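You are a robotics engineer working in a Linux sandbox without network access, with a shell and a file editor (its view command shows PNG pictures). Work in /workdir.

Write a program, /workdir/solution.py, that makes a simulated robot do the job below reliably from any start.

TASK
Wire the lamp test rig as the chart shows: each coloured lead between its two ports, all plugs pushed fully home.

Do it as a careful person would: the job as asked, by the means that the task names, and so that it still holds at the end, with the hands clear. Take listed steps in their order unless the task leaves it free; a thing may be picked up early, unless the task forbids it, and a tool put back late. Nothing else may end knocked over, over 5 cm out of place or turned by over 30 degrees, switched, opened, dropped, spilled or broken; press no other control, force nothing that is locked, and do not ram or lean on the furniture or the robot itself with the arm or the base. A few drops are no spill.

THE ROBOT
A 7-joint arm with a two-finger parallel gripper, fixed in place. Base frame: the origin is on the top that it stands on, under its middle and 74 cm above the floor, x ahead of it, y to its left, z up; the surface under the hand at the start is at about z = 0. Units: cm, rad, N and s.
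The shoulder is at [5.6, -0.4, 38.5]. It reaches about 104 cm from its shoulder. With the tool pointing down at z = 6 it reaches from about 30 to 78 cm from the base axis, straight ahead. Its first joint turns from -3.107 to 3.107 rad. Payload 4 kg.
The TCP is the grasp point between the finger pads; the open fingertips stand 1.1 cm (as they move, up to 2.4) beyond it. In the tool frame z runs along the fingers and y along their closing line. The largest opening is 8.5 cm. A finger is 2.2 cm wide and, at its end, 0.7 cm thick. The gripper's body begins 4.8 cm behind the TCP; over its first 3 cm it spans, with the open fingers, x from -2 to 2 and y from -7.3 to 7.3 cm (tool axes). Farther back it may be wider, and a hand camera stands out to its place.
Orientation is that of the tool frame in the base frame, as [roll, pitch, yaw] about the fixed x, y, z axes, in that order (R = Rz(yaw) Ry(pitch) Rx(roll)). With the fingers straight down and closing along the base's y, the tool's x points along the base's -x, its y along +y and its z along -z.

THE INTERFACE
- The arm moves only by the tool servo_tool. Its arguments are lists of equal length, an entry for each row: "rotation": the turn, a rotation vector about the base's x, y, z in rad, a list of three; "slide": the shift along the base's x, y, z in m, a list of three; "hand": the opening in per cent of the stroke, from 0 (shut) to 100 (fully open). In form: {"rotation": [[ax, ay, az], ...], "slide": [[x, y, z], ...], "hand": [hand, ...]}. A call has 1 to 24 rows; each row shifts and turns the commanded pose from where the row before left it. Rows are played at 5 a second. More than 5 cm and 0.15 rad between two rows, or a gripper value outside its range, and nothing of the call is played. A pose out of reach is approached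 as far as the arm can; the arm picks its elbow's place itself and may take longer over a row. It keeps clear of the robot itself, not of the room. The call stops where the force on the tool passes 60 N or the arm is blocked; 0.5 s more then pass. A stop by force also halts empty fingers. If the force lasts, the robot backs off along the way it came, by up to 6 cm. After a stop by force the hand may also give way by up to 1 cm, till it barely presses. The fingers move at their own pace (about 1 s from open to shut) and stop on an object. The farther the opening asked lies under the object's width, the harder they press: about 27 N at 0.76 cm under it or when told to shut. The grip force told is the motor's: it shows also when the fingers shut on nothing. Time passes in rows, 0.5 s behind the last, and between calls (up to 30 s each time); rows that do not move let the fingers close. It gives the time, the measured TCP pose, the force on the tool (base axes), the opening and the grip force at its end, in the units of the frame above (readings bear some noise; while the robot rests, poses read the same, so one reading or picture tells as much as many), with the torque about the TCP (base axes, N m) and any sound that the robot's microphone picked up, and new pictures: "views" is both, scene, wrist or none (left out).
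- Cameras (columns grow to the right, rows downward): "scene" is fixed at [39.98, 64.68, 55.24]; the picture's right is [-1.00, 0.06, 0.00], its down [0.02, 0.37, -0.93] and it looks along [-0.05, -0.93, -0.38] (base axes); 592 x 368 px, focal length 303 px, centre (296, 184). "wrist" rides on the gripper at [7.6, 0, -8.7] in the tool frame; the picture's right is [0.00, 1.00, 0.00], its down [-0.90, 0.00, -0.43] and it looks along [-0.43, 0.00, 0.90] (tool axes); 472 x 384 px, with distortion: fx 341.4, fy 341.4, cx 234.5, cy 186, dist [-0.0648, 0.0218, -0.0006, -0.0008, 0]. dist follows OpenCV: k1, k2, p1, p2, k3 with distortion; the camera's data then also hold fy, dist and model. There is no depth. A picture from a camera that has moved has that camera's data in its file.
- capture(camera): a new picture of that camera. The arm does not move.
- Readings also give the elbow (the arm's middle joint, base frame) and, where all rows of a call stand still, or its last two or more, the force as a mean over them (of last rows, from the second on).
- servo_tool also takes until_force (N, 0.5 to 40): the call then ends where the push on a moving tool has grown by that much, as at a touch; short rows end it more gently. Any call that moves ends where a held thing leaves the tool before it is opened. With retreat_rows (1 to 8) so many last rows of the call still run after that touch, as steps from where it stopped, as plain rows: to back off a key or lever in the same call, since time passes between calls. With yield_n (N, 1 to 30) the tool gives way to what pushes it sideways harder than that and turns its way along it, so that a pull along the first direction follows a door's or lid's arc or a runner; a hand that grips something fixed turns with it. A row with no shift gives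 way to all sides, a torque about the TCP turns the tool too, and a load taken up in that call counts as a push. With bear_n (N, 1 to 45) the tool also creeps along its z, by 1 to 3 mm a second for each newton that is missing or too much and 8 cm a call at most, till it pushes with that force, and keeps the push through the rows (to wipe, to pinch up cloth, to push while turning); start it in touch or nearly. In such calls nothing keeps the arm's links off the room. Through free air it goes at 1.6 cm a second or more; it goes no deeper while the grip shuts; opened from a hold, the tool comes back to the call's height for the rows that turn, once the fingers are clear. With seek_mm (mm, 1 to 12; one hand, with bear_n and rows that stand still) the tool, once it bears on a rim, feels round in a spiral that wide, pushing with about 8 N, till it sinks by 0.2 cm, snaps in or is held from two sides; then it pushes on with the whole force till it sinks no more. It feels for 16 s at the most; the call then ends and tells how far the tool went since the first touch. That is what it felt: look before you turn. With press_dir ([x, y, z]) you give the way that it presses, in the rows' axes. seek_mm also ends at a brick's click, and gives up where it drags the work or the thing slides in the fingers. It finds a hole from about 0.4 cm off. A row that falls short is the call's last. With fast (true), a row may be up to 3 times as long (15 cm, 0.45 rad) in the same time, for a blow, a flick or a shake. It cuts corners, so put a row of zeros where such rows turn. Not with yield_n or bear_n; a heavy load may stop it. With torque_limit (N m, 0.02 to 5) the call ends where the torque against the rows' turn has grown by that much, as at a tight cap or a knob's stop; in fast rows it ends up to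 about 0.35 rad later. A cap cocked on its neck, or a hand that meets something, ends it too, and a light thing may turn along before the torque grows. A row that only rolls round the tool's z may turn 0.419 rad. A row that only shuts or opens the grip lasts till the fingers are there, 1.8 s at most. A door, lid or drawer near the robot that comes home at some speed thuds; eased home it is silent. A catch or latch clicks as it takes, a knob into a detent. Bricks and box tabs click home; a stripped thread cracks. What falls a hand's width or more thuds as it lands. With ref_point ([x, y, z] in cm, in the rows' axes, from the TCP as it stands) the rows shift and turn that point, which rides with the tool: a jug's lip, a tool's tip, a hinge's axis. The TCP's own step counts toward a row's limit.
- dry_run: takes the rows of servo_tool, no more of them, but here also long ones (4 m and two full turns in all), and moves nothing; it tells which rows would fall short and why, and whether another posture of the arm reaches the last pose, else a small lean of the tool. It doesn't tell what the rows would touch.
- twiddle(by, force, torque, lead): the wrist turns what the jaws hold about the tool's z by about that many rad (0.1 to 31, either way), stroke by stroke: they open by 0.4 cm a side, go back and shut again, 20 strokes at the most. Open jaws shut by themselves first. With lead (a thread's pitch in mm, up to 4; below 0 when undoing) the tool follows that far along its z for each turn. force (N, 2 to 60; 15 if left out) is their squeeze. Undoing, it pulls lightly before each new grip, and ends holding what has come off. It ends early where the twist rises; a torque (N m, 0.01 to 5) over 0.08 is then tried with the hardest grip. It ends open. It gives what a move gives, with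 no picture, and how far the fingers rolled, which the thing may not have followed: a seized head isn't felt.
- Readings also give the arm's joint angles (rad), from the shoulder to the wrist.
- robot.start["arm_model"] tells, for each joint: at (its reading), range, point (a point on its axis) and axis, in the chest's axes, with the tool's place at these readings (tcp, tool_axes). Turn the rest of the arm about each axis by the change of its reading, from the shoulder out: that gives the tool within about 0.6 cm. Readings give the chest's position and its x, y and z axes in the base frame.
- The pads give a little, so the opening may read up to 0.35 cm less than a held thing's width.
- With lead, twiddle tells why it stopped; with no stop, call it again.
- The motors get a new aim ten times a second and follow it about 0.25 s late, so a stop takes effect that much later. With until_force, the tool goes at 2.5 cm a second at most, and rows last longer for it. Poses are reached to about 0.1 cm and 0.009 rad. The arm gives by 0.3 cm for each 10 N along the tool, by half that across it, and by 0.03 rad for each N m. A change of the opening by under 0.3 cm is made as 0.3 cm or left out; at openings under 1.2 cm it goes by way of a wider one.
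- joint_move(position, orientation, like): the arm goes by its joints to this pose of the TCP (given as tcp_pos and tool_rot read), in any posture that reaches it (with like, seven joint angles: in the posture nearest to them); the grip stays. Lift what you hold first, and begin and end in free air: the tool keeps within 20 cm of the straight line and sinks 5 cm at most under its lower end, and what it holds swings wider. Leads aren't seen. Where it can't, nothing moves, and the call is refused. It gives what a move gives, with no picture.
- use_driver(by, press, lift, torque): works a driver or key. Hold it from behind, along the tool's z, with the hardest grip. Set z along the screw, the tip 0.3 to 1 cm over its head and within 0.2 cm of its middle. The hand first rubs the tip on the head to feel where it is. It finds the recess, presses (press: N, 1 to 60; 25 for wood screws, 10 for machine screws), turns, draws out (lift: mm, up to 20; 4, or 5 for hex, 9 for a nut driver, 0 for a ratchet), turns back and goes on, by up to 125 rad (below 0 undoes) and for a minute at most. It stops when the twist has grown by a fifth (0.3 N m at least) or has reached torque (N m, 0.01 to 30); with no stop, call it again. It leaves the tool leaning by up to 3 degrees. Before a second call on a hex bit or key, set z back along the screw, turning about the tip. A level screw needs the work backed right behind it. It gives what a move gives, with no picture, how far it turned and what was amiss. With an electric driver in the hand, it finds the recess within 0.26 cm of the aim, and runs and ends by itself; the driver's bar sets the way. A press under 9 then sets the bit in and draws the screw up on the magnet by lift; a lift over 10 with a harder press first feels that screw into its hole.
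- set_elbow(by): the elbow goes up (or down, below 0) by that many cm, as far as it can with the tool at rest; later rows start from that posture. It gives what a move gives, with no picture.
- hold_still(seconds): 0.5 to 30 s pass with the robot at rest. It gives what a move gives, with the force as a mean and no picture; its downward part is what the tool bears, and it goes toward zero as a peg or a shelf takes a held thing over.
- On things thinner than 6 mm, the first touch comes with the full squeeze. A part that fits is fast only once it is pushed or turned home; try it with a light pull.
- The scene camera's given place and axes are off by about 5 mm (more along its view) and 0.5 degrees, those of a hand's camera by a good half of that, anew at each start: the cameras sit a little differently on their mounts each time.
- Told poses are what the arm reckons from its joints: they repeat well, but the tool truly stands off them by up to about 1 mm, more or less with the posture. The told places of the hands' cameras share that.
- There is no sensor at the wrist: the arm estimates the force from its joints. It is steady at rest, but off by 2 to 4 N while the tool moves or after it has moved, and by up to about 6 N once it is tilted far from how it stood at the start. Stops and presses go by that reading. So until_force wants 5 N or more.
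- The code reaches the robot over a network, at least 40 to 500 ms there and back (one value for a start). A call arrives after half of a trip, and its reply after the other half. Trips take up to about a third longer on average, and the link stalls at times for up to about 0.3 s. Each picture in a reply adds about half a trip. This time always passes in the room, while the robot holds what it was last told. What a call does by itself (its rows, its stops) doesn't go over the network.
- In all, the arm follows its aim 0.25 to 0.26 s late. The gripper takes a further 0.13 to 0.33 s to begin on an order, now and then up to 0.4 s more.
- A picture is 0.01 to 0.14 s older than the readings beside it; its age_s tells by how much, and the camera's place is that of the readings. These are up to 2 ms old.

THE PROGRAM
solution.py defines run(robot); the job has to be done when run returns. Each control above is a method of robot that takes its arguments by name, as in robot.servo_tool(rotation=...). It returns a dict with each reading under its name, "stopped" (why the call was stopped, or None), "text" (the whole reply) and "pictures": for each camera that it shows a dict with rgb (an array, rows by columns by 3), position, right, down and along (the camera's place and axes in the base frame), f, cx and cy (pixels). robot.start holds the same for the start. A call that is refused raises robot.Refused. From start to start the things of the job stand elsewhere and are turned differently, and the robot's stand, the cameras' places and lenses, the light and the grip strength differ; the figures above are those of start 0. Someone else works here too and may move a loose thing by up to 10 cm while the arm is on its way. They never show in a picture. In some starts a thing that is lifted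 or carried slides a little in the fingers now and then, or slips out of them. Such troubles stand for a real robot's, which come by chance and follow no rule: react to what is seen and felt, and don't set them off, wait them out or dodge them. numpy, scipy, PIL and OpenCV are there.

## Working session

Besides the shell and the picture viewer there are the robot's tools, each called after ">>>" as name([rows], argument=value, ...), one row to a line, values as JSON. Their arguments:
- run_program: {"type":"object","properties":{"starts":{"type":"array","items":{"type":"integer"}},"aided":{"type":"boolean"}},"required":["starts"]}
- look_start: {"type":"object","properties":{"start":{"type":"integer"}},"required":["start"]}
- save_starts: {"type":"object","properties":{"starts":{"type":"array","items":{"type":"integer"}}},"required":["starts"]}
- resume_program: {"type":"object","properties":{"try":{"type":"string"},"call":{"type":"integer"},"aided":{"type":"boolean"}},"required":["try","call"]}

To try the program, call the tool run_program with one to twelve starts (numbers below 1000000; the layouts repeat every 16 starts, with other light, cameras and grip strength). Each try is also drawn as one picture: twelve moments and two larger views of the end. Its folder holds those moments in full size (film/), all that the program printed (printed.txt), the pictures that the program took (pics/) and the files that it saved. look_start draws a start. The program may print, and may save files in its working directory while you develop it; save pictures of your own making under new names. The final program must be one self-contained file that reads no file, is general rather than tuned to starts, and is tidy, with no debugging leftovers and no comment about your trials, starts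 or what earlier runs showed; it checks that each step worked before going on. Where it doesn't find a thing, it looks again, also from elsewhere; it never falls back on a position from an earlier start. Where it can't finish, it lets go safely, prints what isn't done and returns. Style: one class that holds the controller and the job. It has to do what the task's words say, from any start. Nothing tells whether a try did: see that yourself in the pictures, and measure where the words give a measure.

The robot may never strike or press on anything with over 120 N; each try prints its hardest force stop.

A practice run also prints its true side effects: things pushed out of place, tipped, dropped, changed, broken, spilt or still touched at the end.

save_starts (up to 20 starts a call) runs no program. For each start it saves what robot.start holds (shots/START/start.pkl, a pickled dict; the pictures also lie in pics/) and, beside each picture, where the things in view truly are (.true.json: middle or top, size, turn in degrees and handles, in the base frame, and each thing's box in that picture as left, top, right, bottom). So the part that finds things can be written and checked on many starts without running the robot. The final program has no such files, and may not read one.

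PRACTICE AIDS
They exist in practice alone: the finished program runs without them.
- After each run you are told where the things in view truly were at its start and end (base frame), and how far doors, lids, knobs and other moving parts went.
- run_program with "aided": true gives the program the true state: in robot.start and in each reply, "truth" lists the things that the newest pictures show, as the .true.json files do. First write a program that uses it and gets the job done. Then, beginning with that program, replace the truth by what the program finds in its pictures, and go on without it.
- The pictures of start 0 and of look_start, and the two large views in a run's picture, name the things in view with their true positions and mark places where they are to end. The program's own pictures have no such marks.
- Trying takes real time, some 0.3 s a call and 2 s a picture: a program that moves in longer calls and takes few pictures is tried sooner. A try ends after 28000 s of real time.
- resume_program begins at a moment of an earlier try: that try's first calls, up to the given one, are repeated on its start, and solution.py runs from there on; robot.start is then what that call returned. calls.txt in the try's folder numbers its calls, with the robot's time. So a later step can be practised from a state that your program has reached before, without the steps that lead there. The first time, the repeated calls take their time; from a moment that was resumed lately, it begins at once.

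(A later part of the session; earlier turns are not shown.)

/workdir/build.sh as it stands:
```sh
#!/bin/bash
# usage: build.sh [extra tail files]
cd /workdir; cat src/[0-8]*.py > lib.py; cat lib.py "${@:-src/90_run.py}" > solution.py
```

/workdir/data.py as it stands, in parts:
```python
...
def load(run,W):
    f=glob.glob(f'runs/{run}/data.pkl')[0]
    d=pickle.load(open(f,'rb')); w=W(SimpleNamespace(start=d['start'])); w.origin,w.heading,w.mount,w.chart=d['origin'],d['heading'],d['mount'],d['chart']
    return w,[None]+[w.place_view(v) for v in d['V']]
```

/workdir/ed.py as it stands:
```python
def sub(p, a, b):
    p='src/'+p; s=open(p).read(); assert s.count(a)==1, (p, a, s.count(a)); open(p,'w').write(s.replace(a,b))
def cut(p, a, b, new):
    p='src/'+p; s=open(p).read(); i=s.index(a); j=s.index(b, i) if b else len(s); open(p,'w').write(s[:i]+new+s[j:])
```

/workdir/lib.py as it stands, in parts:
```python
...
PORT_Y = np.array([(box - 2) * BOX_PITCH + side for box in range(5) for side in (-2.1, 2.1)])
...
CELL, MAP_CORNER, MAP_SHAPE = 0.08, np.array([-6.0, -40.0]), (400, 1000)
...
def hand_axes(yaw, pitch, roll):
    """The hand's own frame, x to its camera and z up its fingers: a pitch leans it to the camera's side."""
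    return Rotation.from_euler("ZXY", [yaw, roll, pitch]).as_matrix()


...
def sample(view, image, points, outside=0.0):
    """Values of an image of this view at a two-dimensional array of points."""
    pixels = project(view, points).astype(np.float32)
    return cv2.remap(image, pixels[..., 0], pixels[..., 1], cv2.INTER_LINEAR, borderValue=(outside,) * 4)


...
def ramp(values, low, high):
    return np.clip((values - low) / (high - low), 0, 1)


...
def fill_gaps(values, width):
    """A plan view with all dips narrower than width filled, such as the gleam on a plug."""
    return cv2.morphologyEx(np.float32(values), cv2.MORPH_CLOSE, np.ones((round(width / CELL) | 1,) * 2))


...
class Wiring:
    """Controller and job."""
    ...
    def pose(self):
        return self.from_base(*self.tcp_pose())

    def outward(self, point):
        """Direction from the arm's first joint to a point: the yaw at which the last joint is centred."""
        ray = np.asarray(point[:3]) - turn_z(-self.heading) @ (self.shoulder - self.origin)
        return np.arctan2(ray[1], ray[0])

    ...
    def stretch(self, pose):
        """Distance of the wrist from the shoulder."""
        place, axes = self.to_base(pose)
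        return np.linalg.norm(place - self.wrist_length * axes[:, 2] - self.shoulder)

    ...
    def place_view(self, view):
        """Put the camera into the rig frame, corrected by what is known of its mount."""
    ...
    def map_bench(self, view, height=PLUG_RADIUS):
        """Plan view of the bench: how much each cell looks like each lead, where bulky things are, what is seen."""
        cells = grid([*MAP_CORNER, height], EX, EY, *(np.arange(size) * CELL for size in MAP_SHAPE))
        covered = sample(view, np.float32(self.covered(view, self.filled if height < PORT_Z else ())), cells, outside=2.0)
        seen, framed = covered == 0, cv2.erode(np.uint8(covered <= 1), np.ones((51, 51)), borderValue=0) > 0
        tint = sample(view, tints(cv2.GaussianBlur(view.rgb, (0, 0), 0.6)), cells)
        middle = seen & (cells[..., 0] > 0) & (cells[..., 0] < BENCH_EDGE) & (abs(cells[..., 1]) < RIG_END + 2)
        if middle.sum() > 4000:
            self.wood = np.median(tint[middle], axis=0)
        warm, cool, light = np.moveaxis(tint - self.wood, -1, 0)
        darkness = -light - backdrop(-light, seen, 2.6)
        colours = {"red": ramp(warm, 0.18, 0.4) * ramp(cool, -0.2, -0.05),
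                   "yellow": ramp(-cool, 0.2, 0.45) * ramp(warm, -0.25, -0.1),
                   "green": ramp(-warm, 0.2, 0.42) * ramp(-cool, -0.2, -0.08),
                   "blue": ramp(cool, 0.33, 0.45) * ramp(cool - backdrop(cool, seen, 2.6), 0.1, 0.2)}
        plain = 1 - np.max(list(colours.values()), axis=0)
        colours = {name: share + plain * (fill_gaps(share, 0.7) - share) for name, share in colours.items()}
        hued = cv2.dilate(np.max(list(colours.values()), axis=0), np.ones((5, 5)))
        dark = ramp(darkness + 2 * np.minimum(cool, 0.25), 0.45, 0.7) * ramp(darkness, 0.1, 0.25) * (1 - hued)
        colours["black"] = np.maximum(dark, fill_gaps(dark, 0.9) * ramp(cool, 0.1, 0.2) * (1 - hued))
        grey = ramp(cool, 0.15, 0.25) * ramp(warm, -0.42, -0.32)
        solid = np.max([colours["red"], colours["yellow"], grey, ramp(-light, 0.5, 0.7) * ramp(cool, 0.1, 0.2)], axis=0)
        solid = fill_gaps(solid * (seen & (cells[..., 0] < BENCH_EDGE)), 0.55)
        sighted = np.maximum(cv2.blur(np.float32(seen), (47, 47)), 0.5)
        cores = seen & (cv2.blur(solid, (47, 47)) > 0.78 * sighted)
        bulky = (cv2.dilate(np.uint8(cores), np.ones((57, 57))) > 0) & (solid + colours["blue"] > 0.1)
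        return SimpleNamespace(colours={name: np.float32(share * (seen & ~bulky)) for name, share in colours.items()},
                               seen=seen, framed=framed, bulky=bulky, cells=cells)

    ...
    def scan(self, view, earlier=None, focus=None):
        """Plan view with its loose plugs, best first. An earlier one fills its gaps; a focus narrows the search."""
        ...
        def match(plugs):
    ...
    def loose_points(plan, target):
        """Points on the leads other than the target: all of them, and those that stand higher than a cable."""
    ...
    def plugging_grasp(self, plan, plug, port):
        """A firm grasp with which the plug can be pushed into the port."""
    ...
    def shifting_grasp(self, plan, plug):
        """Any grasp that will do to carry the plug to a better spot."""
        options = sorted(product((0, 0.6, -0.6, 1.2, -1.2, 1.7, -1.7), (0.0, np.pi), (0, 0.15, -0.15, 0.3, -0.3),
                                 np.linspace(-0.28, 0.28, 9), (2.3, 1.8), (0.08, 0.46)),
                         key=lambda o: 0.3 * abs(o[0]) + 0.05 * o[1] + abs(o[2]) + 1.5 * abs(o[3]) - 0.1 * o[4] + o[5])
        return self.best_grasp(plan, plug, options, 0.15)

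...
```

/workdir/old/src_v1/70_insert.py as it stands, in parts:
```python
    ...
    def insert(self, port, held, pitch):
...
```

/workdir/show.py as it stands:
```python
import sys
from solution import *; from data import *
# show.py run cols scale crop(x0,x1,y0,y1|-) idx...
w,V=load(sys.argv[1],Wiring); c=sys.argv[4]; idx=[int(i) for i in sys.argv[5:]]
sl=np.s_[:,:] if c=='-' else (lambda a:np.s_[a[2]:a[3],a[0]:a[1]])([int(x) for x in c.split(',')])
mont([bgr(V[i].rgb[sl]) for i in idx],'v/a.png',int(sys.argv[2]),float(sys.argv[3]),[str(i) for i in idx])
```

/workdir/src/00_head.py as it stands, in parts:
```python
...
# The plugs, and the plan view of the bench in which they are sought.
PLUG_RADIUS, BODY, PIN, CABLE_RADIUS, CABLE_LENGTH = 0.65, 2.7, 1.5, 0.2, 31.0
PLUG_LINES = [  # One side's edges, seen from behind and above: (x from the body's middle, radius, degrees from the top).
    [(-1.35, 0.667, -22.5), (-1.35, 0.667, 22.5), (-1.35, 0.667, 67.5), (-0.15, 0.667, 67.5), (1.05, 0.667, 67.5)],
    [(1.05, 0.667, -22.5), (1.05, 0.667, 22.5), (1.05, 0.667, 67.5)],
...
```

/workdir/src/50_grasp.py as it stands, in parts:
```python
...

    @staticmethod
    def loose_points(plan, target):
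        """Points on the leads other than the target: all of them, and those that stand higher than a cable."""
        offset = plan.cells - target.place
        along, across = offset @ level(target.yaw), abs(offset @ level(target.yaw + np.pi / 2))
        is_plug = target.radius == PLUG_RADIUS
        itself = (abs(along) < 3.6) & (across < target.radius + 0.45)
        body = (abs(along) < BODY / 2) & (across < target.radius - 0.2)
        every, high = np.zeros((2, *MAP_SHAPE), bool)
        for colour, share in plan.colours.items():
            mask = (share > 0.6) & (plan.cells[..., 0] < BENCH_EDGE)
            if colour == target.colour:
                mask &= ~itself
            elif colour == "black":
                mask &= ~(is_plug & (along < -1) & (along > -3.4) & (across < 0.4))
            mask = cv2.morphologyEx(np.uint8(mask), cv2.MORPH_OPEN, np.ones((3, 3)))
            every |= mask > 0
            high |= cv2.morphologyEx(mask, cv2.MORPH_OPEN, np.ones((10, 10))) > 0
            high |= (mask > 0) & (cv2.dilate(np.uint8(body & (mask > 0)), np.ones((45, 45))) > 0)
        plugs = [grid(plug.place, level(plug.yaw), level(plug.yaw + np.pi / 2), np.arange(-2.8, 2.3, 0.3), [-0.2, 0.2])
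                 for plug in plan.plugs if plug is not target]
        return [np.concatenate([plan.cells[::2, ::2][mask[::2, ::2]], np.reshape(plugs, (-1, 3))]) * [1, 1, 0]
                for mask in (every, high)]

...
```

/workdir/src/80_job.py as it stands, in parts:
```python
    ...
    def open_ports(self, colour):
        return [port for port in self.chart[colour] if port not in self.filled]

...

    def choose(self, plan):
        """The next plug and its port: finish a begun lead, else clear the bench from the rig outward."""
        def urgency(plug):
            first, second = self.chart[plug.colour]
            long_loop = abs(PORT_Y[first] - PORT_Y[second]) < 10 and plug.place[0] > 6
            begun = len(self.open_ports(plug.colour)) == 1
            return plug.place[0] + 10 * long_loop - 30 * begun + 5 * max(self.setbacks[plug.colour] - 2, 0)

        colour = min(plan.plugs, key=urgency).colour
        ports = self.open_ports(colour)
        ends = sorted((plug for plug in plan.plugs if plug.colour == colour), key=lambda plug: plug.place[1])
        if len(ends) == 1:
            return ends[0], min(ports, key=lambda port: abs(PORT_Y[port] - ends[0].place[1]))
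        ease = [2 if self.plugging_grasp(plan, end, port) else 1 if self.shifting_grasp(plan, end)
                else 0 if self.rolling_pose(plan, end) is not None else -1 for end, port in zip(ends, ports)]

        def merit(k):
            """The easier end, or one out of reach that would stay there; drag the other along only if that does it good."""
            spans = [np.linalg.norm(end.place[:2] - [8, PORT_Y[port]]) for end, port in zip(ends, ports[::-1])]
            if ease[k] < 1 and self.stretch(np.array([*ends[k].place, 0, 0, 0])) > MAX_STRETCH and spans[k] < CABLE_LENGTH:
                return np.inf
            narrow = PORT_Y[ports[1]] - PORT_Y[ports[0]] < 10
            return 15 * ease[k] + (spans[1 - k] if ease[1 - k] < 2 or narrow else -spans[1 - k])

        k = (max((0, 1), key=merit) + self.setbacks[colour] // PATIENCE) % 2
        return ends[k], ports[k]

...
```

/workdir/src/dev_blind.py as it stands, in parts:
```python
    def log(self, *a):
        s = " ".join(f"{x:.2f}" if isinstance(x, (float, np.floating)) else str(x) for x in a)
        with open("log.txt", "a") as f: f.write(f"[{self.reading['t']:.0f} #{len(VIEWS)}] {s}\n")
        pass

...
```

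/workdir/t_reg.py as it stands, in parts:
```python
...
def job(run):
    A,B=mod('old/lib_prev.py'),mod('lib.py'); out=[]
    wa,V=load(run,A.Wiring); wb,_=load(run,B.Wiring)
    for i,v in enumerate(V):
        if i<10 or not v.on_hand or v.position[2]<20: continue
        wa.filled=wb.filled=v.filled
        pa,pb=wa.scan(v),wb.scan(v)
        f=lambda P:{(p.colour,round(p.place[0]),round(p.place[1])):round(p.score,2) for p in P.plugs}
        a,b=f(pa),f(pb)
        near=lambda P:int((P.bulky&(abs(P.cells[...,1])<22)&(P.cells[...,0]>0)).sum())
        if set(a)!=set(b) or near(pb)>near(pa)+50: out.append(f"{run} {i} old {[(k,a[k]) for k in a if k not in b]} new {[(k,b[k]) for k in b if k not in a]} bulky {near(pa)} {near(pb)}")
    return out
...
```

```bash
cd /workdir && cat lg.sh; grep -v "held\|inspect" runs/036_start156/log.txt | awk -F'[[ ]' '$2>=560' | cut -c1-175 | head -120
```

```text
#!/bin/bash
# lg.sh runprefix_start [from-time]
f=$(ls runs/$1/log.txt); awk -v t=${2:-0} '{x=substr($1,2)+0; if(x>=t)print}' $f | grep -v -e refine -e touch -e " grip " | grep -v -P "^\S+ \S+ 6:.*snap" | tr -s ' ' | sed 's/the force on the tool changed by as much as was asked[^[]*/force /; s/\[ /[/g; s/ \]/]/g' | cut -c1-130
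[580 #43] 6:5/0.44 9:3/0.87 12:9/1.05 15:8/1.47 [-1.46 -0.02 -0.01 -0.   -0.    0.  ] [9.1, 10.8, -4.7]
[581 #43] HOME [-1.47 -0.02 -0.02 -0.    0.    0.  ] [-0.8, 1.6, -1.2]
[605 #45] == red 0 [ 10.52 -14.4    0.65] 1.63 0.86
[605 #45] grasp [0.45 0.   0.04 0.   2.3  0.43] 0.18
[618 #46] short 0.10
[620 #46] grip [-0.21 -0.18  0.84 -0.01  0.01  0.  ] 0.28 33.00
[620 #46] take failed 0.84 0.28
[628 #46] no take
[648 #48] == red 0 [ 10.45 -14.55   0.65] 1.71 0.84
[648 #48] grasp [0.   0.   0.   0.   2.3  0.08] 0.57
[662 #49] short -0.03
[664 #49] grip [-0.06  0.04 -0.01  0.   -0.01  0.  ] 1.27 32.70
[664 #50] park [ 13.   -16.75   0.     1.71   0.     0.  ]
[671 #50]    STOP stopped in row 4: the force on the tool changed by as much as was asked; the commanded pos [ 11.12 -15.75   6.6    1.7   -0.02   0.03] [-6.5, -2.4, -5.4]
[673 #50]    STOP stopped in row 3: the force on the tool changed by as much as was asked; the commanded pos [ 11.56 -16.16   6.31   1.7   -0.02   0.03] [-5.1, -2.4, -2.7]
[685 #50]    STOP stopped in row 3: the force on the tool changed by as much as was asked; the commanded pos [ 10.71 -15.72   8.41   1.7   -0.04   0.04] [-6.9, -0.8, -4.8]
[687 #50]    STOP stopped in row 3: the force on the tool changed by as much as was asked; the commanded pos [ 10.18 -15.49   9.91   1.69  -0.06   0.05] [-4.3, -0.7, -7.4]
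[687 #50] snagged
[692 #50]    STOP stopped in row 2: the force on the tool changed by as much as was asked; the commanded pos [  9.78 -15.16  10.14   2.09  -0.07   0.05] [-5.5, 1.0, -4.2]
[694 #50]    STOP stopped in row 2: the force on the tool changed by as much as was asked; the commanded pos [  9.3  -14.93  10.74   2.09  -0.08   0.05] [-5.5, 0.8, -7.1]
[694 #50] snagged
[716 #52] == red 0 [ 11.38 -16.22   0.65] 1.71 0.77
[716 #52] grasp [0.45 0.   0.04 0.   2.3  0.43] 0.18
[730 #53] short 0.05
[732 #53] grip [ 0.02  0.03  0.07 -0.    0.    0.  ] 1.27 32.40
[744 #55] park [ 14.   -19.75   0.     1.71   0.     0.  ]
[750 #55]    STOP stopped in row 10: the force on the tool changed by as much as was asked; the commanded po [  9.18 -19.25   6.75   0.87   0.02   0.02] [-4.3, 0.2, -4.3]
[752 #55]    STOP stopped in row 4: the force on the tool changed by as much as was asked; the commanded pos [ 10.09 -18.68   6.35   1.15   0.02   0.03] [-5.5, 0.0, -3.7]
[781 #57] == red 0 [ 10.   -19.32   0.65] 0.96 0.83
[781 #57] grasp [0.45 0.   0.04 0.   2.3  0.1 ] 0.51
[792 #58] short -0.01
[794 #58] grip [ 0.01 -0.04  0.01  0.   -0.   -0.  ] 1.27 32.90
[799 #59]    STOP stopped in row 8: the force on the tool changed by as much as was asked; the commanded pos [  9.77 -18.44   5.28   0.96   0.04   0.01] [-2.6, 0.7, -4.5]
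[801 #59]    STOP stopped in row 3: the force on the tool changed by as much as was asked; the commanded pos [  9.71 -18.21   6.12   0.95   0.03   0.01] [-5.6, 0.2, -3.9]
[801 #59] park [ 10.5  -21.75   0.     0.96   0.     0.  ]
[804 #59]    STOP stopped in row 3: the force on the tool changed by as much as was asked; the commanded pos [  9.85 -18.9    6.63   0.97   0.04   0.02] [-4.6, 2.2, -5.0]
[806 #59]    STOP stopped in row 2: the force on the tool changed by as much as was asked; the commanded pos [  9.82 -19.02   6.47   0.97   0.04   0.02] [-4.9, 2.4, -5.3]
[819 #59]    STOP stopped in row 4: the force on the tool changed by as much as was asked; the commanded pos [  9.89 -18.    10.47   0.97   0.04   0.02] [-5.8, 1.7, -2.9]
[821 #59]    STOP stopped in row 3: the force on the tool changed by as much as was asked; the commanded pos [  9.56 -17.28  12.24   0.98   0.04   0.03] [-7.1, 3.2, -7.0]
[821 #59] snagged
[827 #59]    STOP stopped in row 3: the force on the tool changed by as much as was asked; the commanded pos [  9.45 -16.86  13.37   1.37   0.04   0.03] [-4.9, 2.6, -5.3]
[829 #59]    STOP stopped in row 3: the force on the tool changed by as much as was asked; the commanded pos [  9.26 -16.15  15.     1.37   0.04   0.03] [-5.8, 5.4, -5.2]
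[829 #59] snagged
[835 #59]    STOP stopped in row 3: the force on the tool changed by as much as was asked; the commanded pos [  8.73 -15.28  14.49   0.59   0.05   0.04] [-4.9, 3.1, -5.6]
[837 #59]    STOP stopped in row 2: the force on the tool changed by as much as was asked; the commanded pos [  8.44 -14.7   15.36   0.6    0.05   0.05] [-5.3, 2.9, -5.8]
[837 #59] snagged
[844 #59]    STOP stopped in row 4: the force on the tool changed by as much as was asked; the commanded pos [  8.38 -14.19  16.75   1.39   0.05   0.05] [-3.2, 2.5, -4.8]
[846 #59]    STOP stopped in row 2: the force on the tool changed by as much as was asked; the commanded pos [  8.2  -13.66  17.61   1.39   0.05   0.05] [-5.1, 2.7, -6.2]
[846 #59] snagged
[853 #59]    STOP stopped in row 3: the force on the tool changed by as much as was asked; the commanded pos [  8.06 -13.34  16.93   1.     0.05   0.05] [-3.9, 1.7, -4.8]
[855 #59]    STOP stopped in row 2: the force on the tool changed by as much as was asked; the commanded pos [  7.81 -12.8   17.81   1.01   0.05   0.06] [-5.1, 2.7, -6.9]
[858 #59]    STOP stopped in row 11: the arm was blocked; the commanded pose is now the measured one [ 5.81 -1.37 24.13  0.16  0.04  0.06] [-2.9, -0.2, -15.2]
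[894 #65] == red 2 [  6.01 -15.16   0.65] 0.31 0.89
[894 #65] grasp [0.45 0.   0.28 0.   2.3  0.1 ] 0.26
[906 #66] short 0.02
[908 #66] grip [ 0.08 -0.01  0.03 -0.    0.    0.  ] 1.27 32.70
[938 #68] 6:5/0.47 9:4/0.88 12:9/1.03 15:8/1.47 [-1.46  0.03  0.06  0.01  0.   -0.  ] [8.5, 10.3, -3.7]
[940 #68] HOME [-1.46  0.03  0.05  0.    0.   -0.  ] [-0.4, 0.6, -0.1]
[964 #70] == red 0 [ 9.84 11.7   0.65] -0.84 0.74
[964 #70] pull [13.94  6.81  0.2 ] 4 [0.   0.   0.   0.   1.5  0.02] [18.5   1.68  0.  ]
[976 #70] short 0.03
[977 #70] grip [-0.01 -0.09  0.05 -0.    0.    0.01] 0.32 32.90
[1009 #72] == red 0 [14.35  6.78  0.65] -0.84 0.89
[1009 #72] grasp [0.45 0.   0.04 0.   2.3  0.1 ] 0.51
[1020 #73] short 0.02
[1022 #73] grip [-0.    0.08  0.04 -0.    0.    0.  ] 1.27 32.20
[1062 #75] 6:4/0.36 9:3/0.80 12:10/0.98 15:10/1.42 [-1.42  0.02  0.01  0.    0.   -0.  ] [11.9, 9.0, -3.3]
[1064 #75] HOME [-1.42  0.02  0.03  0.   -0.   -0.  ] [2.2, 0.5, -0.8]
[1088 #77] == green 8 [19.18 18.72  0.65] -1.62 0.88
[1088 #77] grasp [0.45 0.   0.04 0.   2.3  0.1 ] 0.51
[1101 #78] short 0.05
[1102 #78] grip [-0.02  0.03  0.05  0.   -0.   -0.  ] 1.27 32.80
[1137 #80] 6:3/0.27 9:2/0.70 12:9/0.86 15:9/1.29 [-1.3  -0.    0.09 -0.   -0.    0.  ] [4.7, 12.4, 0.0]
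[1138 #80] HOME [-1.29 -0.01  0.09 -0.   -0.    0.  ] [-3.4, 2.5, 1.2]
[1162 #82] == green 7 [ 17.45 -11.91   0.65] 1.73 0.87
[1162 #82] grasp [0.45 0.   0.04 0.   2.3  0.1 ] 0.51
[1175 #83] short -0.01
[1177 #83] grip [-0.01 -0.1  -0.03  0.    0.    0.  ] 1.27 33.40
[1220 #85] 6:5/0.31 9:3/0.74 12:7/0.91 15:13/1.00 18:12/1.40 [-1.39 -0.06 -0.02  0.    0.   -0.  ] [7.8, 12.8, -4.5]
[1221 #85] HOME [-1.39 -0.06 -0.02  0.    0.   -0.  ] [0.2, 2.2, -1.6]
[1274 #91] absent 5
[1274 #91] absent 1
[1274 #91] gaps {6: -0.0, 3: -0.03, 4: -0.03, 9: -0.0, 5: 0.72, 1: 0.69, 2: 0.72, 0: -0.06, 8: -0.0, 7: 0.03}
[1274 #91] reseat 2 0.72
[1313 #91] 6:6/0.80 9:9/0.81 12:11/0.82 15:13/0.83 18:17/0.86 21:19/0.89 24:23/0.96 [-0.96  0.12 -0.03  0.    0.01  0.  ] [14.2, 17.7, -2.0]
[1314 #91] MISS [-0.95  0.12 -0.02  0.01  0.    0.  ] [-1.0, 3.5, -1.7]
[1362 #96] gaps {6: -0.03, 3: -0.03, 4: -0.0, 9: -0.0, 2: 0.72, 0: -0.03, 8: 0.03, 7: -0.0}
[1362 #96] reseat 2 0.72
[1399 #96] 6:6/0.74 9:8/0.76 12:10/0.77 15:13/0.78 18:16/0.80 21:18/0.86 24:22/0.92 [-0.92  0.1   0.   -0.    0.01 -0.  ] [13.6, 17.2, -0.7]
[1400 #96] MISS [-0.91  0.1   0.01 -0.    0.    0.01] [-2.8, 3.7, 0.3]
[1448 #101] gaps {6: -0.0, 3: -0.03, 4: -0.03, 9: 0.03, 2: -0.18, 0: -0.06, 8: 0.03, 7: 0.03}
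[1469 #104] == black 5 [4.63 4.85 0.65] 0.20 0.80
[1469 #104] pull [8.65 4.35 0.2 ] 2 [0.   0.   0.   0.   1.5  0.02] [11.74  2.94  0.13]
[1480 #104] short 0.03
[1482 #104] grip [ 0.05 -0.07  0.03  0.01 -0.01 -0.  ] 0.24 32.70
[1497 #104]    STOP stopped in row 3: the force on the tool changed by as much as was asked; the commanded pos [10.21  2.92  8.48 -0.27  0.04 -0.  ] [-5.4, -2.5, -4.6]
[1499 #104]    STOP stopped in row 3: the force on the tool changed by as much as was asked; the commanded pos [ 9.49  2.94  9.82 -0.27  0.07 -0.  ] [-5.0, -1.9, -4.7]
[1499 #104] snagged
[1505 #104]    STOP stopped in row 2: the force on the tool changed by as much as was asked; the commanded pos [ 8.79  3.07 10.81  0.12  0.09  0.01] [-5.3, -1.4, -5.5]
[1507 #104]    STOP stopped in row 2: the force on the tool changed by as much as was asked; the commanded pos [ 8.04  3.1  11.68  0.12  0.11  0.02] [-4.6, -1.6, -5.8]
[1507 #104] snagged
[1542 #108] == black 5 [7.68 2.71 0.65] 0.50 0.79
[1542 #108] grasp [0.45 0.   0.04 0.   2.3  0.1 ] 0.51
[1554 #109] short -0.05
[1556 #109] grip [ 0.02  0.03 -0.04  0.    0.    0.  ] 1.36 33.20
[1586 #111] 6:3/0.22 9:2/0.73 12:8/0.91 15:10/1.39 [-1.39 -0.12 -0.03 -0.   -0.   -0.01] [12.2, 8.1, -3.2]
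[1587 #111] HOME [-1.39 -0.12 -0.02 -0.   -0.01 -0.  ] [4.2, -0.8, -1.9]
[1619 #114] == black 1 [ 2.98 -3.83  0.65] -1.47 0.79
[1619 #114] pull [  6.06 -14.72   0.2 ] 11 [0.   0.   0.12 0.   1.5  0.02] [  8.71 -13.04   0.42]
[1632 #114]    STOP stopped in row 8: the force on the tool changed by as much as was asked; the commanded pos [  6.16 -14.68   0.56   0.33   0.12   0.01] [-0.3, 1.8, 2.4]
[1632 #114] short 0.40
[1634 #114] grip [ 0.05  0.2   0.37 -0.   -0.    0.01] 0.00 26.80
[1634 #114] take failed 0.37 0.00
[1639 #114] no take
[1657 #116] == black 1 [ 6.02 -4.31  0.65] -1.84 0.77
[1657 #116] stuck
[1666 #117] anew black 5
[1710 #117] park [ 15.   -17.75   0.     1.57   0.     0.  ]
[1745 #119] == black 1 [ 16.18 -18.4    0.65] 0.89 0.79
[1745 #119] grasp [0.45 0.   0.04 0.   2.3  0.1 ] 0.51
```

```bash
cd /workdir && python show.py 036_start156 4 0.75 - 44 45 47 48 51 52 56 57 61 62 69 70
```

```text
(no output)
```

View /workdir/v/a.png

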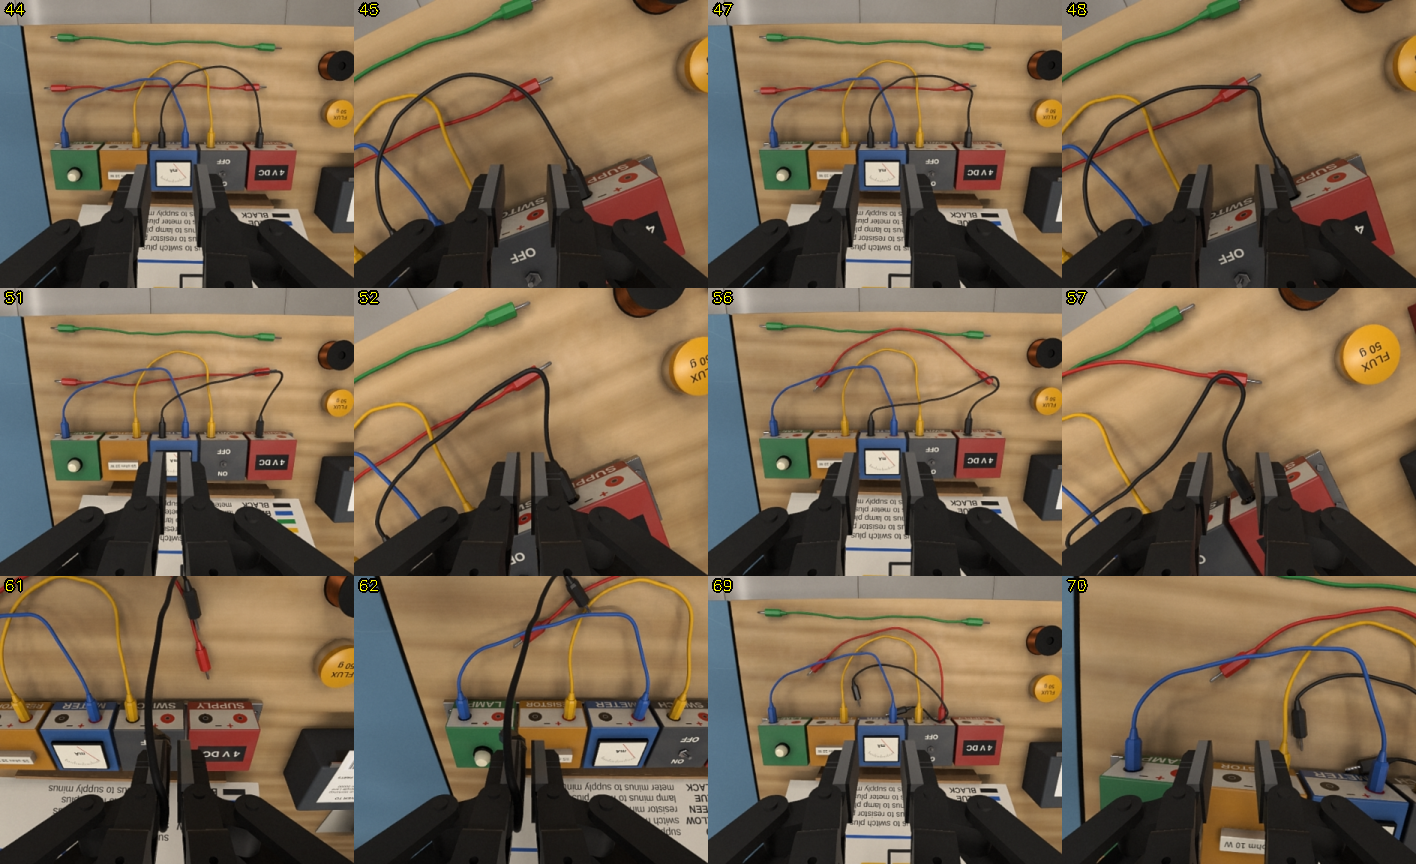

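```bash
cd /workdir && python show.py 036_start136 4 0.7 - 52 53 54 83 88 91 105 112 && cp v/a.png v/b.png && python show.py 036_start152 4 0.7 - 50 51 54 55 && python - <<'EOF'
import cv2,numpy as np
a,b=cv2.imread('/workdir/v/a.png'),cv2.imread('/workdir/v/b.png')
cv2.imwrite('/workdir/v/a.png',np.vstack([b,a]))
EOF
grep -c snagged runs/03[1-6]*/log.txt | grep -v ":0"
```

```text
runs/031_start105/log.txt:2
runs/036_start156/log.txt:8
```

View /workdir/v/a.png

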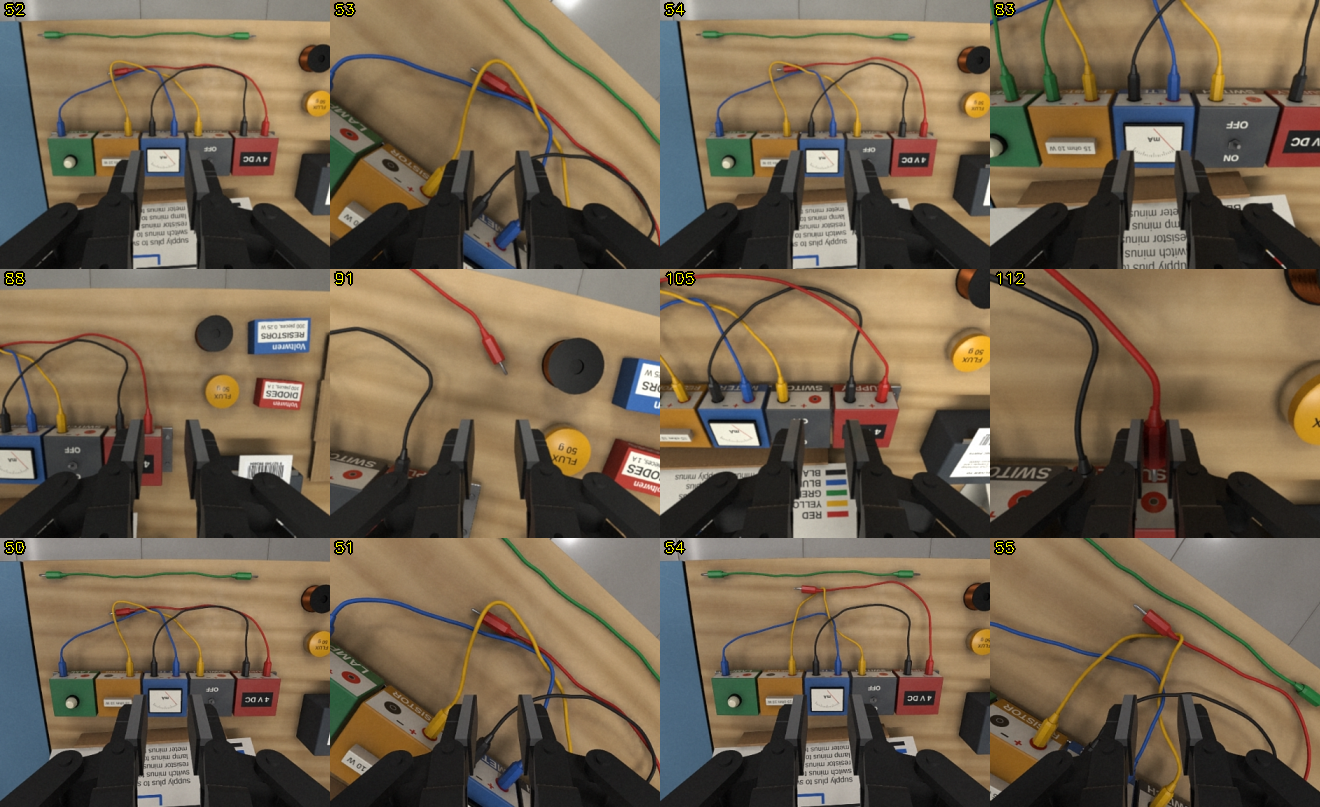

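```bash
cd /workdir && grep -n "anew\|== red" runs/036_start136/log.txt | cut -c1-100; python show.py 036_start136 4 0.7 - 89 90 95 96 110 113 114 115
```

```text
55:[513 #44] == red 0 [ 10.71 -14.96   0.65] 1.61 0.86
63:[550 #48] == red 0 [ 11.26 -15.11   0.65] 1.63 0.85
71:[615 #53] == red 2 [11.84  8.19  0.65] -1.41 0.78
105:[952 #89] anew red 0
107:[1030 #91] == red 0 [ 14.26 -21.63   0.65] 0.72 0.89
121:[1153 #107] anew red 0
123:[1230 #109] == red 0 [ 13.52 -20.25   0.65] 0.48 0.89
131:[1296 #114] == red 2 [14.79  8.72  0.65] -1.45 0.82
```

View /workdir/v/a.png

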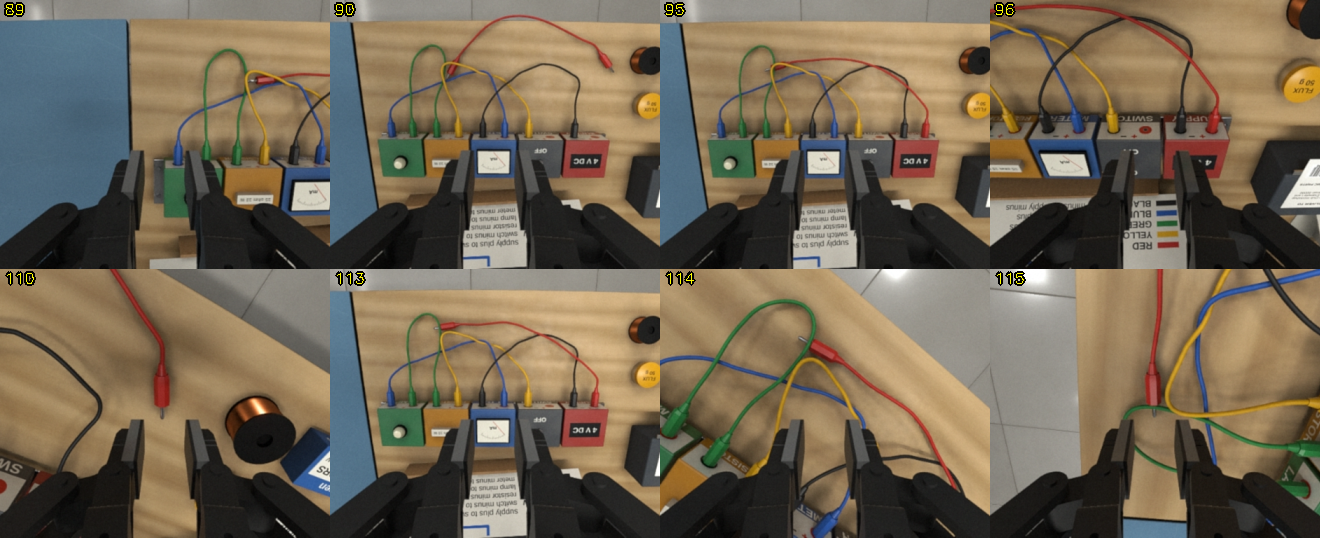

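```bash
cd /workdir && python - <<'EOF'
import glob,re
n=0;takes=0
for f in sorted(glob.glob('runs/0[23][0-9]_*/log.txt')):
    L=open(f).read().split('\n'); tg=None; opt=''
    if int(f[5:8])<24: continue
    for l in L:
        m=re.match(r'\[(\d+) #\d+\] (.*)',l)
        if not m: continue
        t,s=int(m[1]),m[2].strip()
        if s.startswith('grasp'): opt=re.sub(r'\s+',' ',s)[6:]
        if s.startswith('pull'): opt='cable'
        if s.startswith('grip'): tg=t; takes+=1
        if 'left the' in s or s.startswith('dropped'):
            p=re.findall(r'-?\d+\.?\d*',s[s.index('['):])[:3]
            print(f[5:17],'dt',t-tg,s[:7],p,opt)
print(takes)
EOF
python - <<'EOF'
import pickle,sys,numpy as np
sys.path.insert(0,'/workdir')
from lib import *
for r in (128,129,135,140):
    D=pickle.load(open(f'/workdir/runs/036_start{r}/data.pkl','rb'))
    w=Wiring(SimpleNamespace(start=D['start'])); w.origin,w.heading=D['origin'],D['heading']
    print(r,[round(w.stretch(np.array([x,y,z,np.pi/2,0,0]))) for x,y,z in ((16.5,0,33),(16.5,0,38),(16.5,-8,38),(14,-5,38),(16.5,-14,38))])
EOF
```

```text
029_start14/ dt 3 STOP st ['4.22', '-14.99', '3.09'] [0.45 0. 0.04 0.16 1.9 0.1 ] 0.24
029_start14/ dt 12 dropped ['5.19', '-6.85', '4.02'] [0.45 0. 0.04 0.16 1.9 0.1 ] 0.24
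029_start14/ dt 5 STOP st ['10.7', '13.5', '7.27'] [0.45 0. 0.04 0. 2.3 0.43] 0.18
029_start14/ dt 11 dropped ['5.92', '9.54', '7.27'] [0.45 0. 0.04 0. 2.3 0.43] 0.18
029_start14/ dt 1 STOP st ['9.84', '14.67', '0.46'] [0.45 0. 0.04 0. 2.3 0.43] 0.18
029_start8/l dt 12 dropped ['5.21', '-19.71', '4.11'] [0.45 0. 0.04 0. 2.3 0.43] 0.18
031_start101 dt 4 STOP st ['10.71', '2.28', '2.19'] cable
031_start104 dt 46 STOP st ['12.35', '6.58', '0.44'] [0.45 0. 0.04 0. 2.3 0.43] 0.18
031_start106 dt 3 STOP st ['7.87', '18.72', '2.19'] [0.45 0. 0.04 0. 2.3 0.1 ] 0.51
033_start115 dt 3 STOP st ['4.29', '-19.82', '2.93'] [ 0.45 0. -0.06 0.16 2.3 0.1 ] 0.19
033_start115 dt 3 dropped ['4.29', '-19.82', '2.93'] [ 0.45 0. -0.06 0.16 2.3 0.1 ] 0.19
033_start115 dt 8 STOP st ['12.18', '10.91', '2.53'] [ 0.45 0. 0.12 -0.16 1.9 0.1 ] 0.16
033_start115 dt 2 STOP st ['18.64', '17.93', '1.78'] [1.7 0. 0.15 0.14 1.8 0.08] 0.19
036_start131 dt 3 STOP st ['4.16', '16.76', '1.9'] [ 0.75 0. 0.12 -0.16 1.9 0.1 ] 0.16
036_start136 dt 3 STOP st ['10.73', '-14.5', '1.98'] [0.45 0. 0.04 0. 2.3 0.43] 0.18
509
128 [67, 70, 72, 69, 74]
129 [71, 73, 70, 69, 68]
135 [72, 74, 75, 72, 77]
140 [63, 65, 66, 64, 68]
```

```bash
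cd /workdir && cat t_view.py; cat > t_b.py <<'EOF'
import pickle,sys,numpy as np,cv2
from lib import *
Wiring.log=lambda *a:None
run=sys.argv[1]; D=pickle.load(open(f'runs/{run}/data.pkl','rb'))
w=Wiring(SimpleNamespace(start=D['start'])); w.origin,w.heading,w.mount,w.chart=D['origin'],D['heading'],D['mount'],D['chart']
tiles=[]
for spec in sys.argv[2:]:
    a,b,col,port=spec.split(','); va,vb=D['V'][int(a)],D['V'][int(b)]; w.filled=vb.filled
    wide=w.scan(w.place_view(va)); plug=min((p for p in wide.plugs if p.colour==col),key=lambda p:abs(p.place[1]-PORT_Y[int(port)]))
    plan=w.scan(w.place_view(vb),wide,plug.place); plug=min(plan.plugs,key=lambda p:np.linalg.norm(p.place-plug.place))
    g=w.plugging_grasp(plan,plug,int(port)) or w.shifting_grasp(plan,plug); print(spec,plug.place,plug.yaw,g and np.round(g.option,2))
    im=sample(vb,vb.rgb,plan.cells)[...,::-1].copy(); S=4
    im=cv2.resize(im,None,fx=S,fy=S); px=lambda p:tuple(np.int32((np.array(p[:2])-MAP_CORNER)/CELL*S)[::-1].tolist())
    every,high=w.loose_points(plan,plug)
    for p in every: cv2.circle(im,px(p),1,(255,255,0),-1)
    for p in high: cv2.circle(im,px(p),2,(255,0,255),-1)
    if g:
        c=[g.pose[:3]+hand_axes(g.pose[3],0,0)@[x*1.1,y*(g.opening/2+.75),0] for x,y in ((1,1),(1,-1),(-1,-1),(-1,1))]
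        cv2.polylines(im,[np.array([px(p) for p in c])],True,(0,255,0),2)
    u,v=px(plug.place); tiles.append(im[v-220:v+220,u-220:u+220])
cv2.imwrite('v/a.png',np.hstack(tiles))
EOF
python t_b.py 036_start156 43,44,red,0 46,47,red,0 50,51,red,0 2>&1 | tail
```

```text
import sys
from solution import *; from data import *
Wiring.log=lambda s,*a:print(*a)
w,V=load(sys.argv[1],Wiring); ims=[]
for i in map(int,sys.argv[2:]):
    w.filled=V[i].filled; plan=w.scan(V[i]); P=plan.plugs
    print(i,w.wood,[(p.colour,np.round(p.place[:2],1).tolist(),round(float(p.yaw),2),round(p.score,2)) for p in P]); ims+=draw(plan,P)
mont(ims,'v/a.png',2,.8)
43,44,red,0 [ 10.52301662 -14.39645546   0.65      ] 1.6284073464102065 [0.45 0.   0.04 0.   2.3  0.43]
46,47,red,0 [ 10.45169003 -14.55092467   0.65      ] 1.7084073464102083 [0.45 0.   0.04 0.   2.3  0.43]
50,51,red,0 [ 11.37801124 -16.22221934   0.65      ] 1.7084073464102083 [0.45 0.   0.04 0.   2.3  0.43]
```

View /workdir/v/a.png

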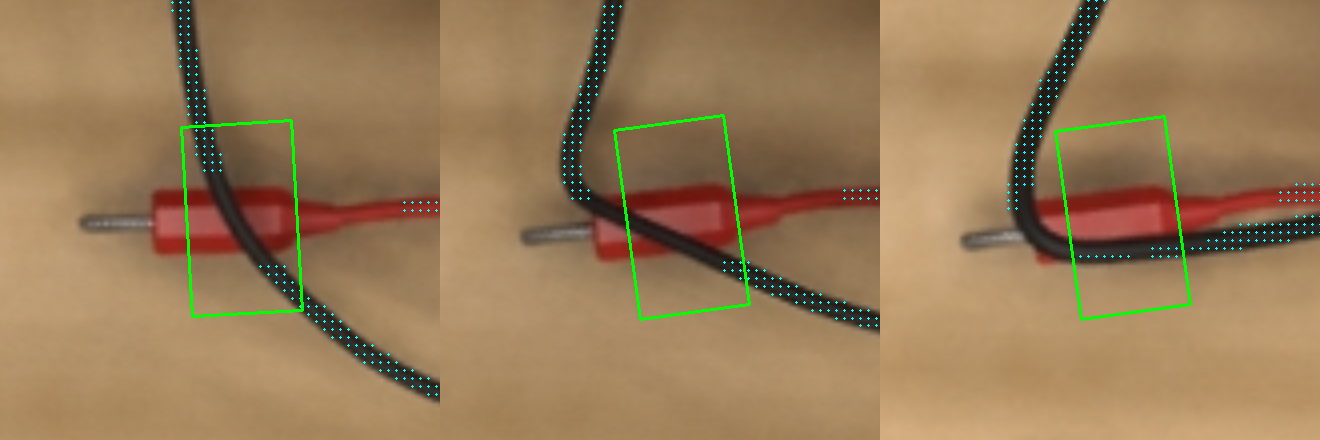

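```bash
cd /workdir && cp -r src old/src_v4 && python - <<'EOF'
from ed import *
sub('50_grasp.py', '''    @staticmethod
    def loose_points(plan, target):
        """Points on the leads other than the target: all of them, and those that stand higher than a cable."""''',
'''    def loose_points(self, plan, target):
        """Points on the leads other than the target: all of them, and those that stand higher than a flat cable."""''')
sub('50_grasp.py', '''np.ones((45, 45))) > 0)
''', '''np.ones((45, 45))) > 0)
            for port in (port for port, lead in self.filled.items() if lead == colour):
                high |= (mask > 0) & (np.linalg.norm(plan.cells[..., :2] - [0, PORT_Y[port]], axis=-1) < DROOP)
''')
sub('00_head.py', 'PLUG_RADIUS, BODY, PIN, CABLE_RADIUS, CABLE_LENGTH = 0.65, 2.7, 1.5, 0.2, 31.0\n',
 'PLUG_RADIUS, BODY, PIN, CABLE_RADIUS, CABLE_LENGTH = 0.65, 2.7, 1.5, 0.2, 31.0\nDROOP = 13.0  # How far from its port a cable hangs above the bench.\n')
cut('80_job.py', '    def choose(self, plan):', '        colour = min(plan.plugs, key=urgency)', '''    def narrow(self, colour):
        """Whether a lead's ports are so close together that its loop will reach far over the bench."""
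        return np.ptp(PORT_Y[self.chart[colour]]) < 10

    def choose(self, plan):
        """The next plug and its port: finish a begun lead unless its loop would bury a plug, else work from the rig outward."""
        def urgency(plug):
            begun, middle = len(self.open_ports(plug.colour)) == 1, PORT_Y[self.chart[plug.colour]].mean()
            buries = any(other.colour != plug.colour and other.place[0] < 16.5 and abs(other.place[1] - middle) < 8
                         for other in plan.plugs)
            waits = buries and self.narrow(plug.colour) and plug.place[0] > 6 and not self.setbacks[plug.colour]
            return plug.place[0] + begun * (10 if waits else -30) + 5 * max(self.setbacks[plug.colour] - 2, 0)

''')
sub('80_job.py', '''            narrow = PORT_Y[ports[1]] - PORT_Y[ports[0]] < 10
            return 15 * ease[k] + (spans[1 - k] if ease[1 - k] < 2 or narrow else -spans[1 - k])''',
'''            return 15 * ease[k] + (spans[1 - k] if ease[1 - k] < 2 or self.narrow(colour) else -spans[1 - k])''')
EOF
./build.sh src/dev_run.py && python t_b.py 036_start156 43,44,red,0 46,47,red,0 50,51,red,0; grep -n " 81[0-9]\.\| 80[0-9]\.\| 82[0-3]\." runs/036_start156/calls.txt
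```

```text
43,44,red,0 [ 10.52301662 -14.39645546   0.65      ] 1.6284073464102065 [-1.7   0.    0.    0.    2.3   0.08]
46,47,red,0 [ 10.45169003 -14.55092467   0.65      ] 1.7084073464102083 [0.   0.   0.   0.   2.3  0.08]
50,51,red,0 [ 11.37801124 -16.22221934   0.65      ] 1.7084073464102083 None
302:302 800.8 s servo_tool
303:303 802.6 s servo_tool
304:304 804.5 s servo_tool
305:305 806.1 s servo_tool
306:306 808.8 s servo_tool
307:307 810.8 s servo_tool
308:308 812.5 s servo_tool
309:309 816.1 s servo_tool
310:310 818.7 s servo_tool
311:311 820.8 s servo_tool
312:312 822.5 s servo_tool
```

```bash
cd /workdir && cp lib.py old/lib_prev.py && python - <<'EOF'
from ed import *
cut('40_bench.py', '        colours = {name: share + plain *', '        grey = ramp', '''        colours = {name: share + plain * (fill_gaps(share, 0.7) - share) for name, share in colours.items()}
        hued = np.max(list(colours.values()), axis=0)
        crossing, hued = np.maximum(hued + plain - 1, 0), cv2.dilate(hued, np.ones((5, 5)))
        dark = ramp(darkness + 2 * np.minimum(cool, 0.25), 0.45, 0.7) * ramp(darkness, 0.1, 0.25)
        crossing, dark = crossing * dark * ramp(darkness, 0.4, 0.6), dark * (1 - hued)
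        colours["black"] = np.max([dark, crossing, fill_gaps(dark, 0.9) * ramp(cool, 0.1, 0.2) * (1 - hued)], axis=0)
''')
EOF
./build.sh src/dev_run.py && python t_b.py 036_start156 43,44,red,0 46,47,red,0 50,51,red,0
cat > t_c.py <<'EOF'
import pickle,sys,re,glob,numpy as np,cv2
import lib, importlib.util
sp=importlib.util.spec_from_file_location('prev','old/lib_prev.py'); prev=importlib.util.module_from_spec(sp); sp.loader.exec_module(prev)
from lib import *
tiles=[];n=0
for d in sorted(glob.glob('runs/03[136]_*')):
    D=pickle.load(open(d+'/data.pkl','rb')); W=[]
    for M in (lib,prev):
        w=M.Wiring(SimpleNamespace(start=D['start'])); w.origin,w.heading,w.mount,w.chart=D['origin'],D['heading'],D['mount'],D['chart']; W.append(w)
    for l in open(d+'/log.txt'):
        m=re.match(r'\[\d+ #(\d+)\] == (\w+) \d+ \[(.*)\] (\S+)',l)
        if not m or m[2]=='black': continue
        v=D['V'][int(m[1])-1]; place=np.array(m[3].split(),float); P=[]; n+=1
        for w in W: w.filled=v.filled; P.append(w.map_bench(w.place_view(v)))
        new=cv2.morphologyEx(np.uint8(P[0].colours['black']>.6),cv2.MORPH_OPEN,np.ones((3,3)))>cv2.morphologyEx(np.uint8(P[1].colours['black']>.6),cv2.MORPH_OPEN,np.ones((3,3)))
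        new&=np.linalg.norm(P[0].cells-place,axis=-1)<2.5
        if new.any():
            im=sample(v,v.rgb,P[0].cells)[...,::-1].copy(); im[new]=(255,0,255); r,c=np.int32((place[:2]-MAP_CORNER)/CELL)
            t=cv2.resize(im[r-40:r+40,c-40:c+40],(160,160)); cv2.putText(t,d[-3:]+'#'+m[1],(2,12),0,.4,(255,255,255)); tiles.append(t)
print(n,len(tiles)); tiles=tiles[:32]; tiles+=[tiles[0]*0]*(-len(tiles)%8)
cv2.imwrite('v/a.png',np.vstack([np.hstack(tiles[k:k+8]) for k in range(0,len(tiles),8)]))
EOF
time python t_c.py
```

```text
43,44,red,0 [ 10.52301662 -14.39645546   0.65      ] 1.6284073464102065 [-1.7   0.    0.    0.    2.3   0.08]
46,47,red,0 [ 10.45169003 -14.55092467   0.65      ] 1.7084073464102083 [0.   0.   0.   0.   2.3  0.08]
50,51,red,0 [ 11.37801124 -16.22221934   0.65      ] 1.7084073464102083 None
354 26
real	1m6.812s
user	1m0.198s
sys	0m6.002s
```

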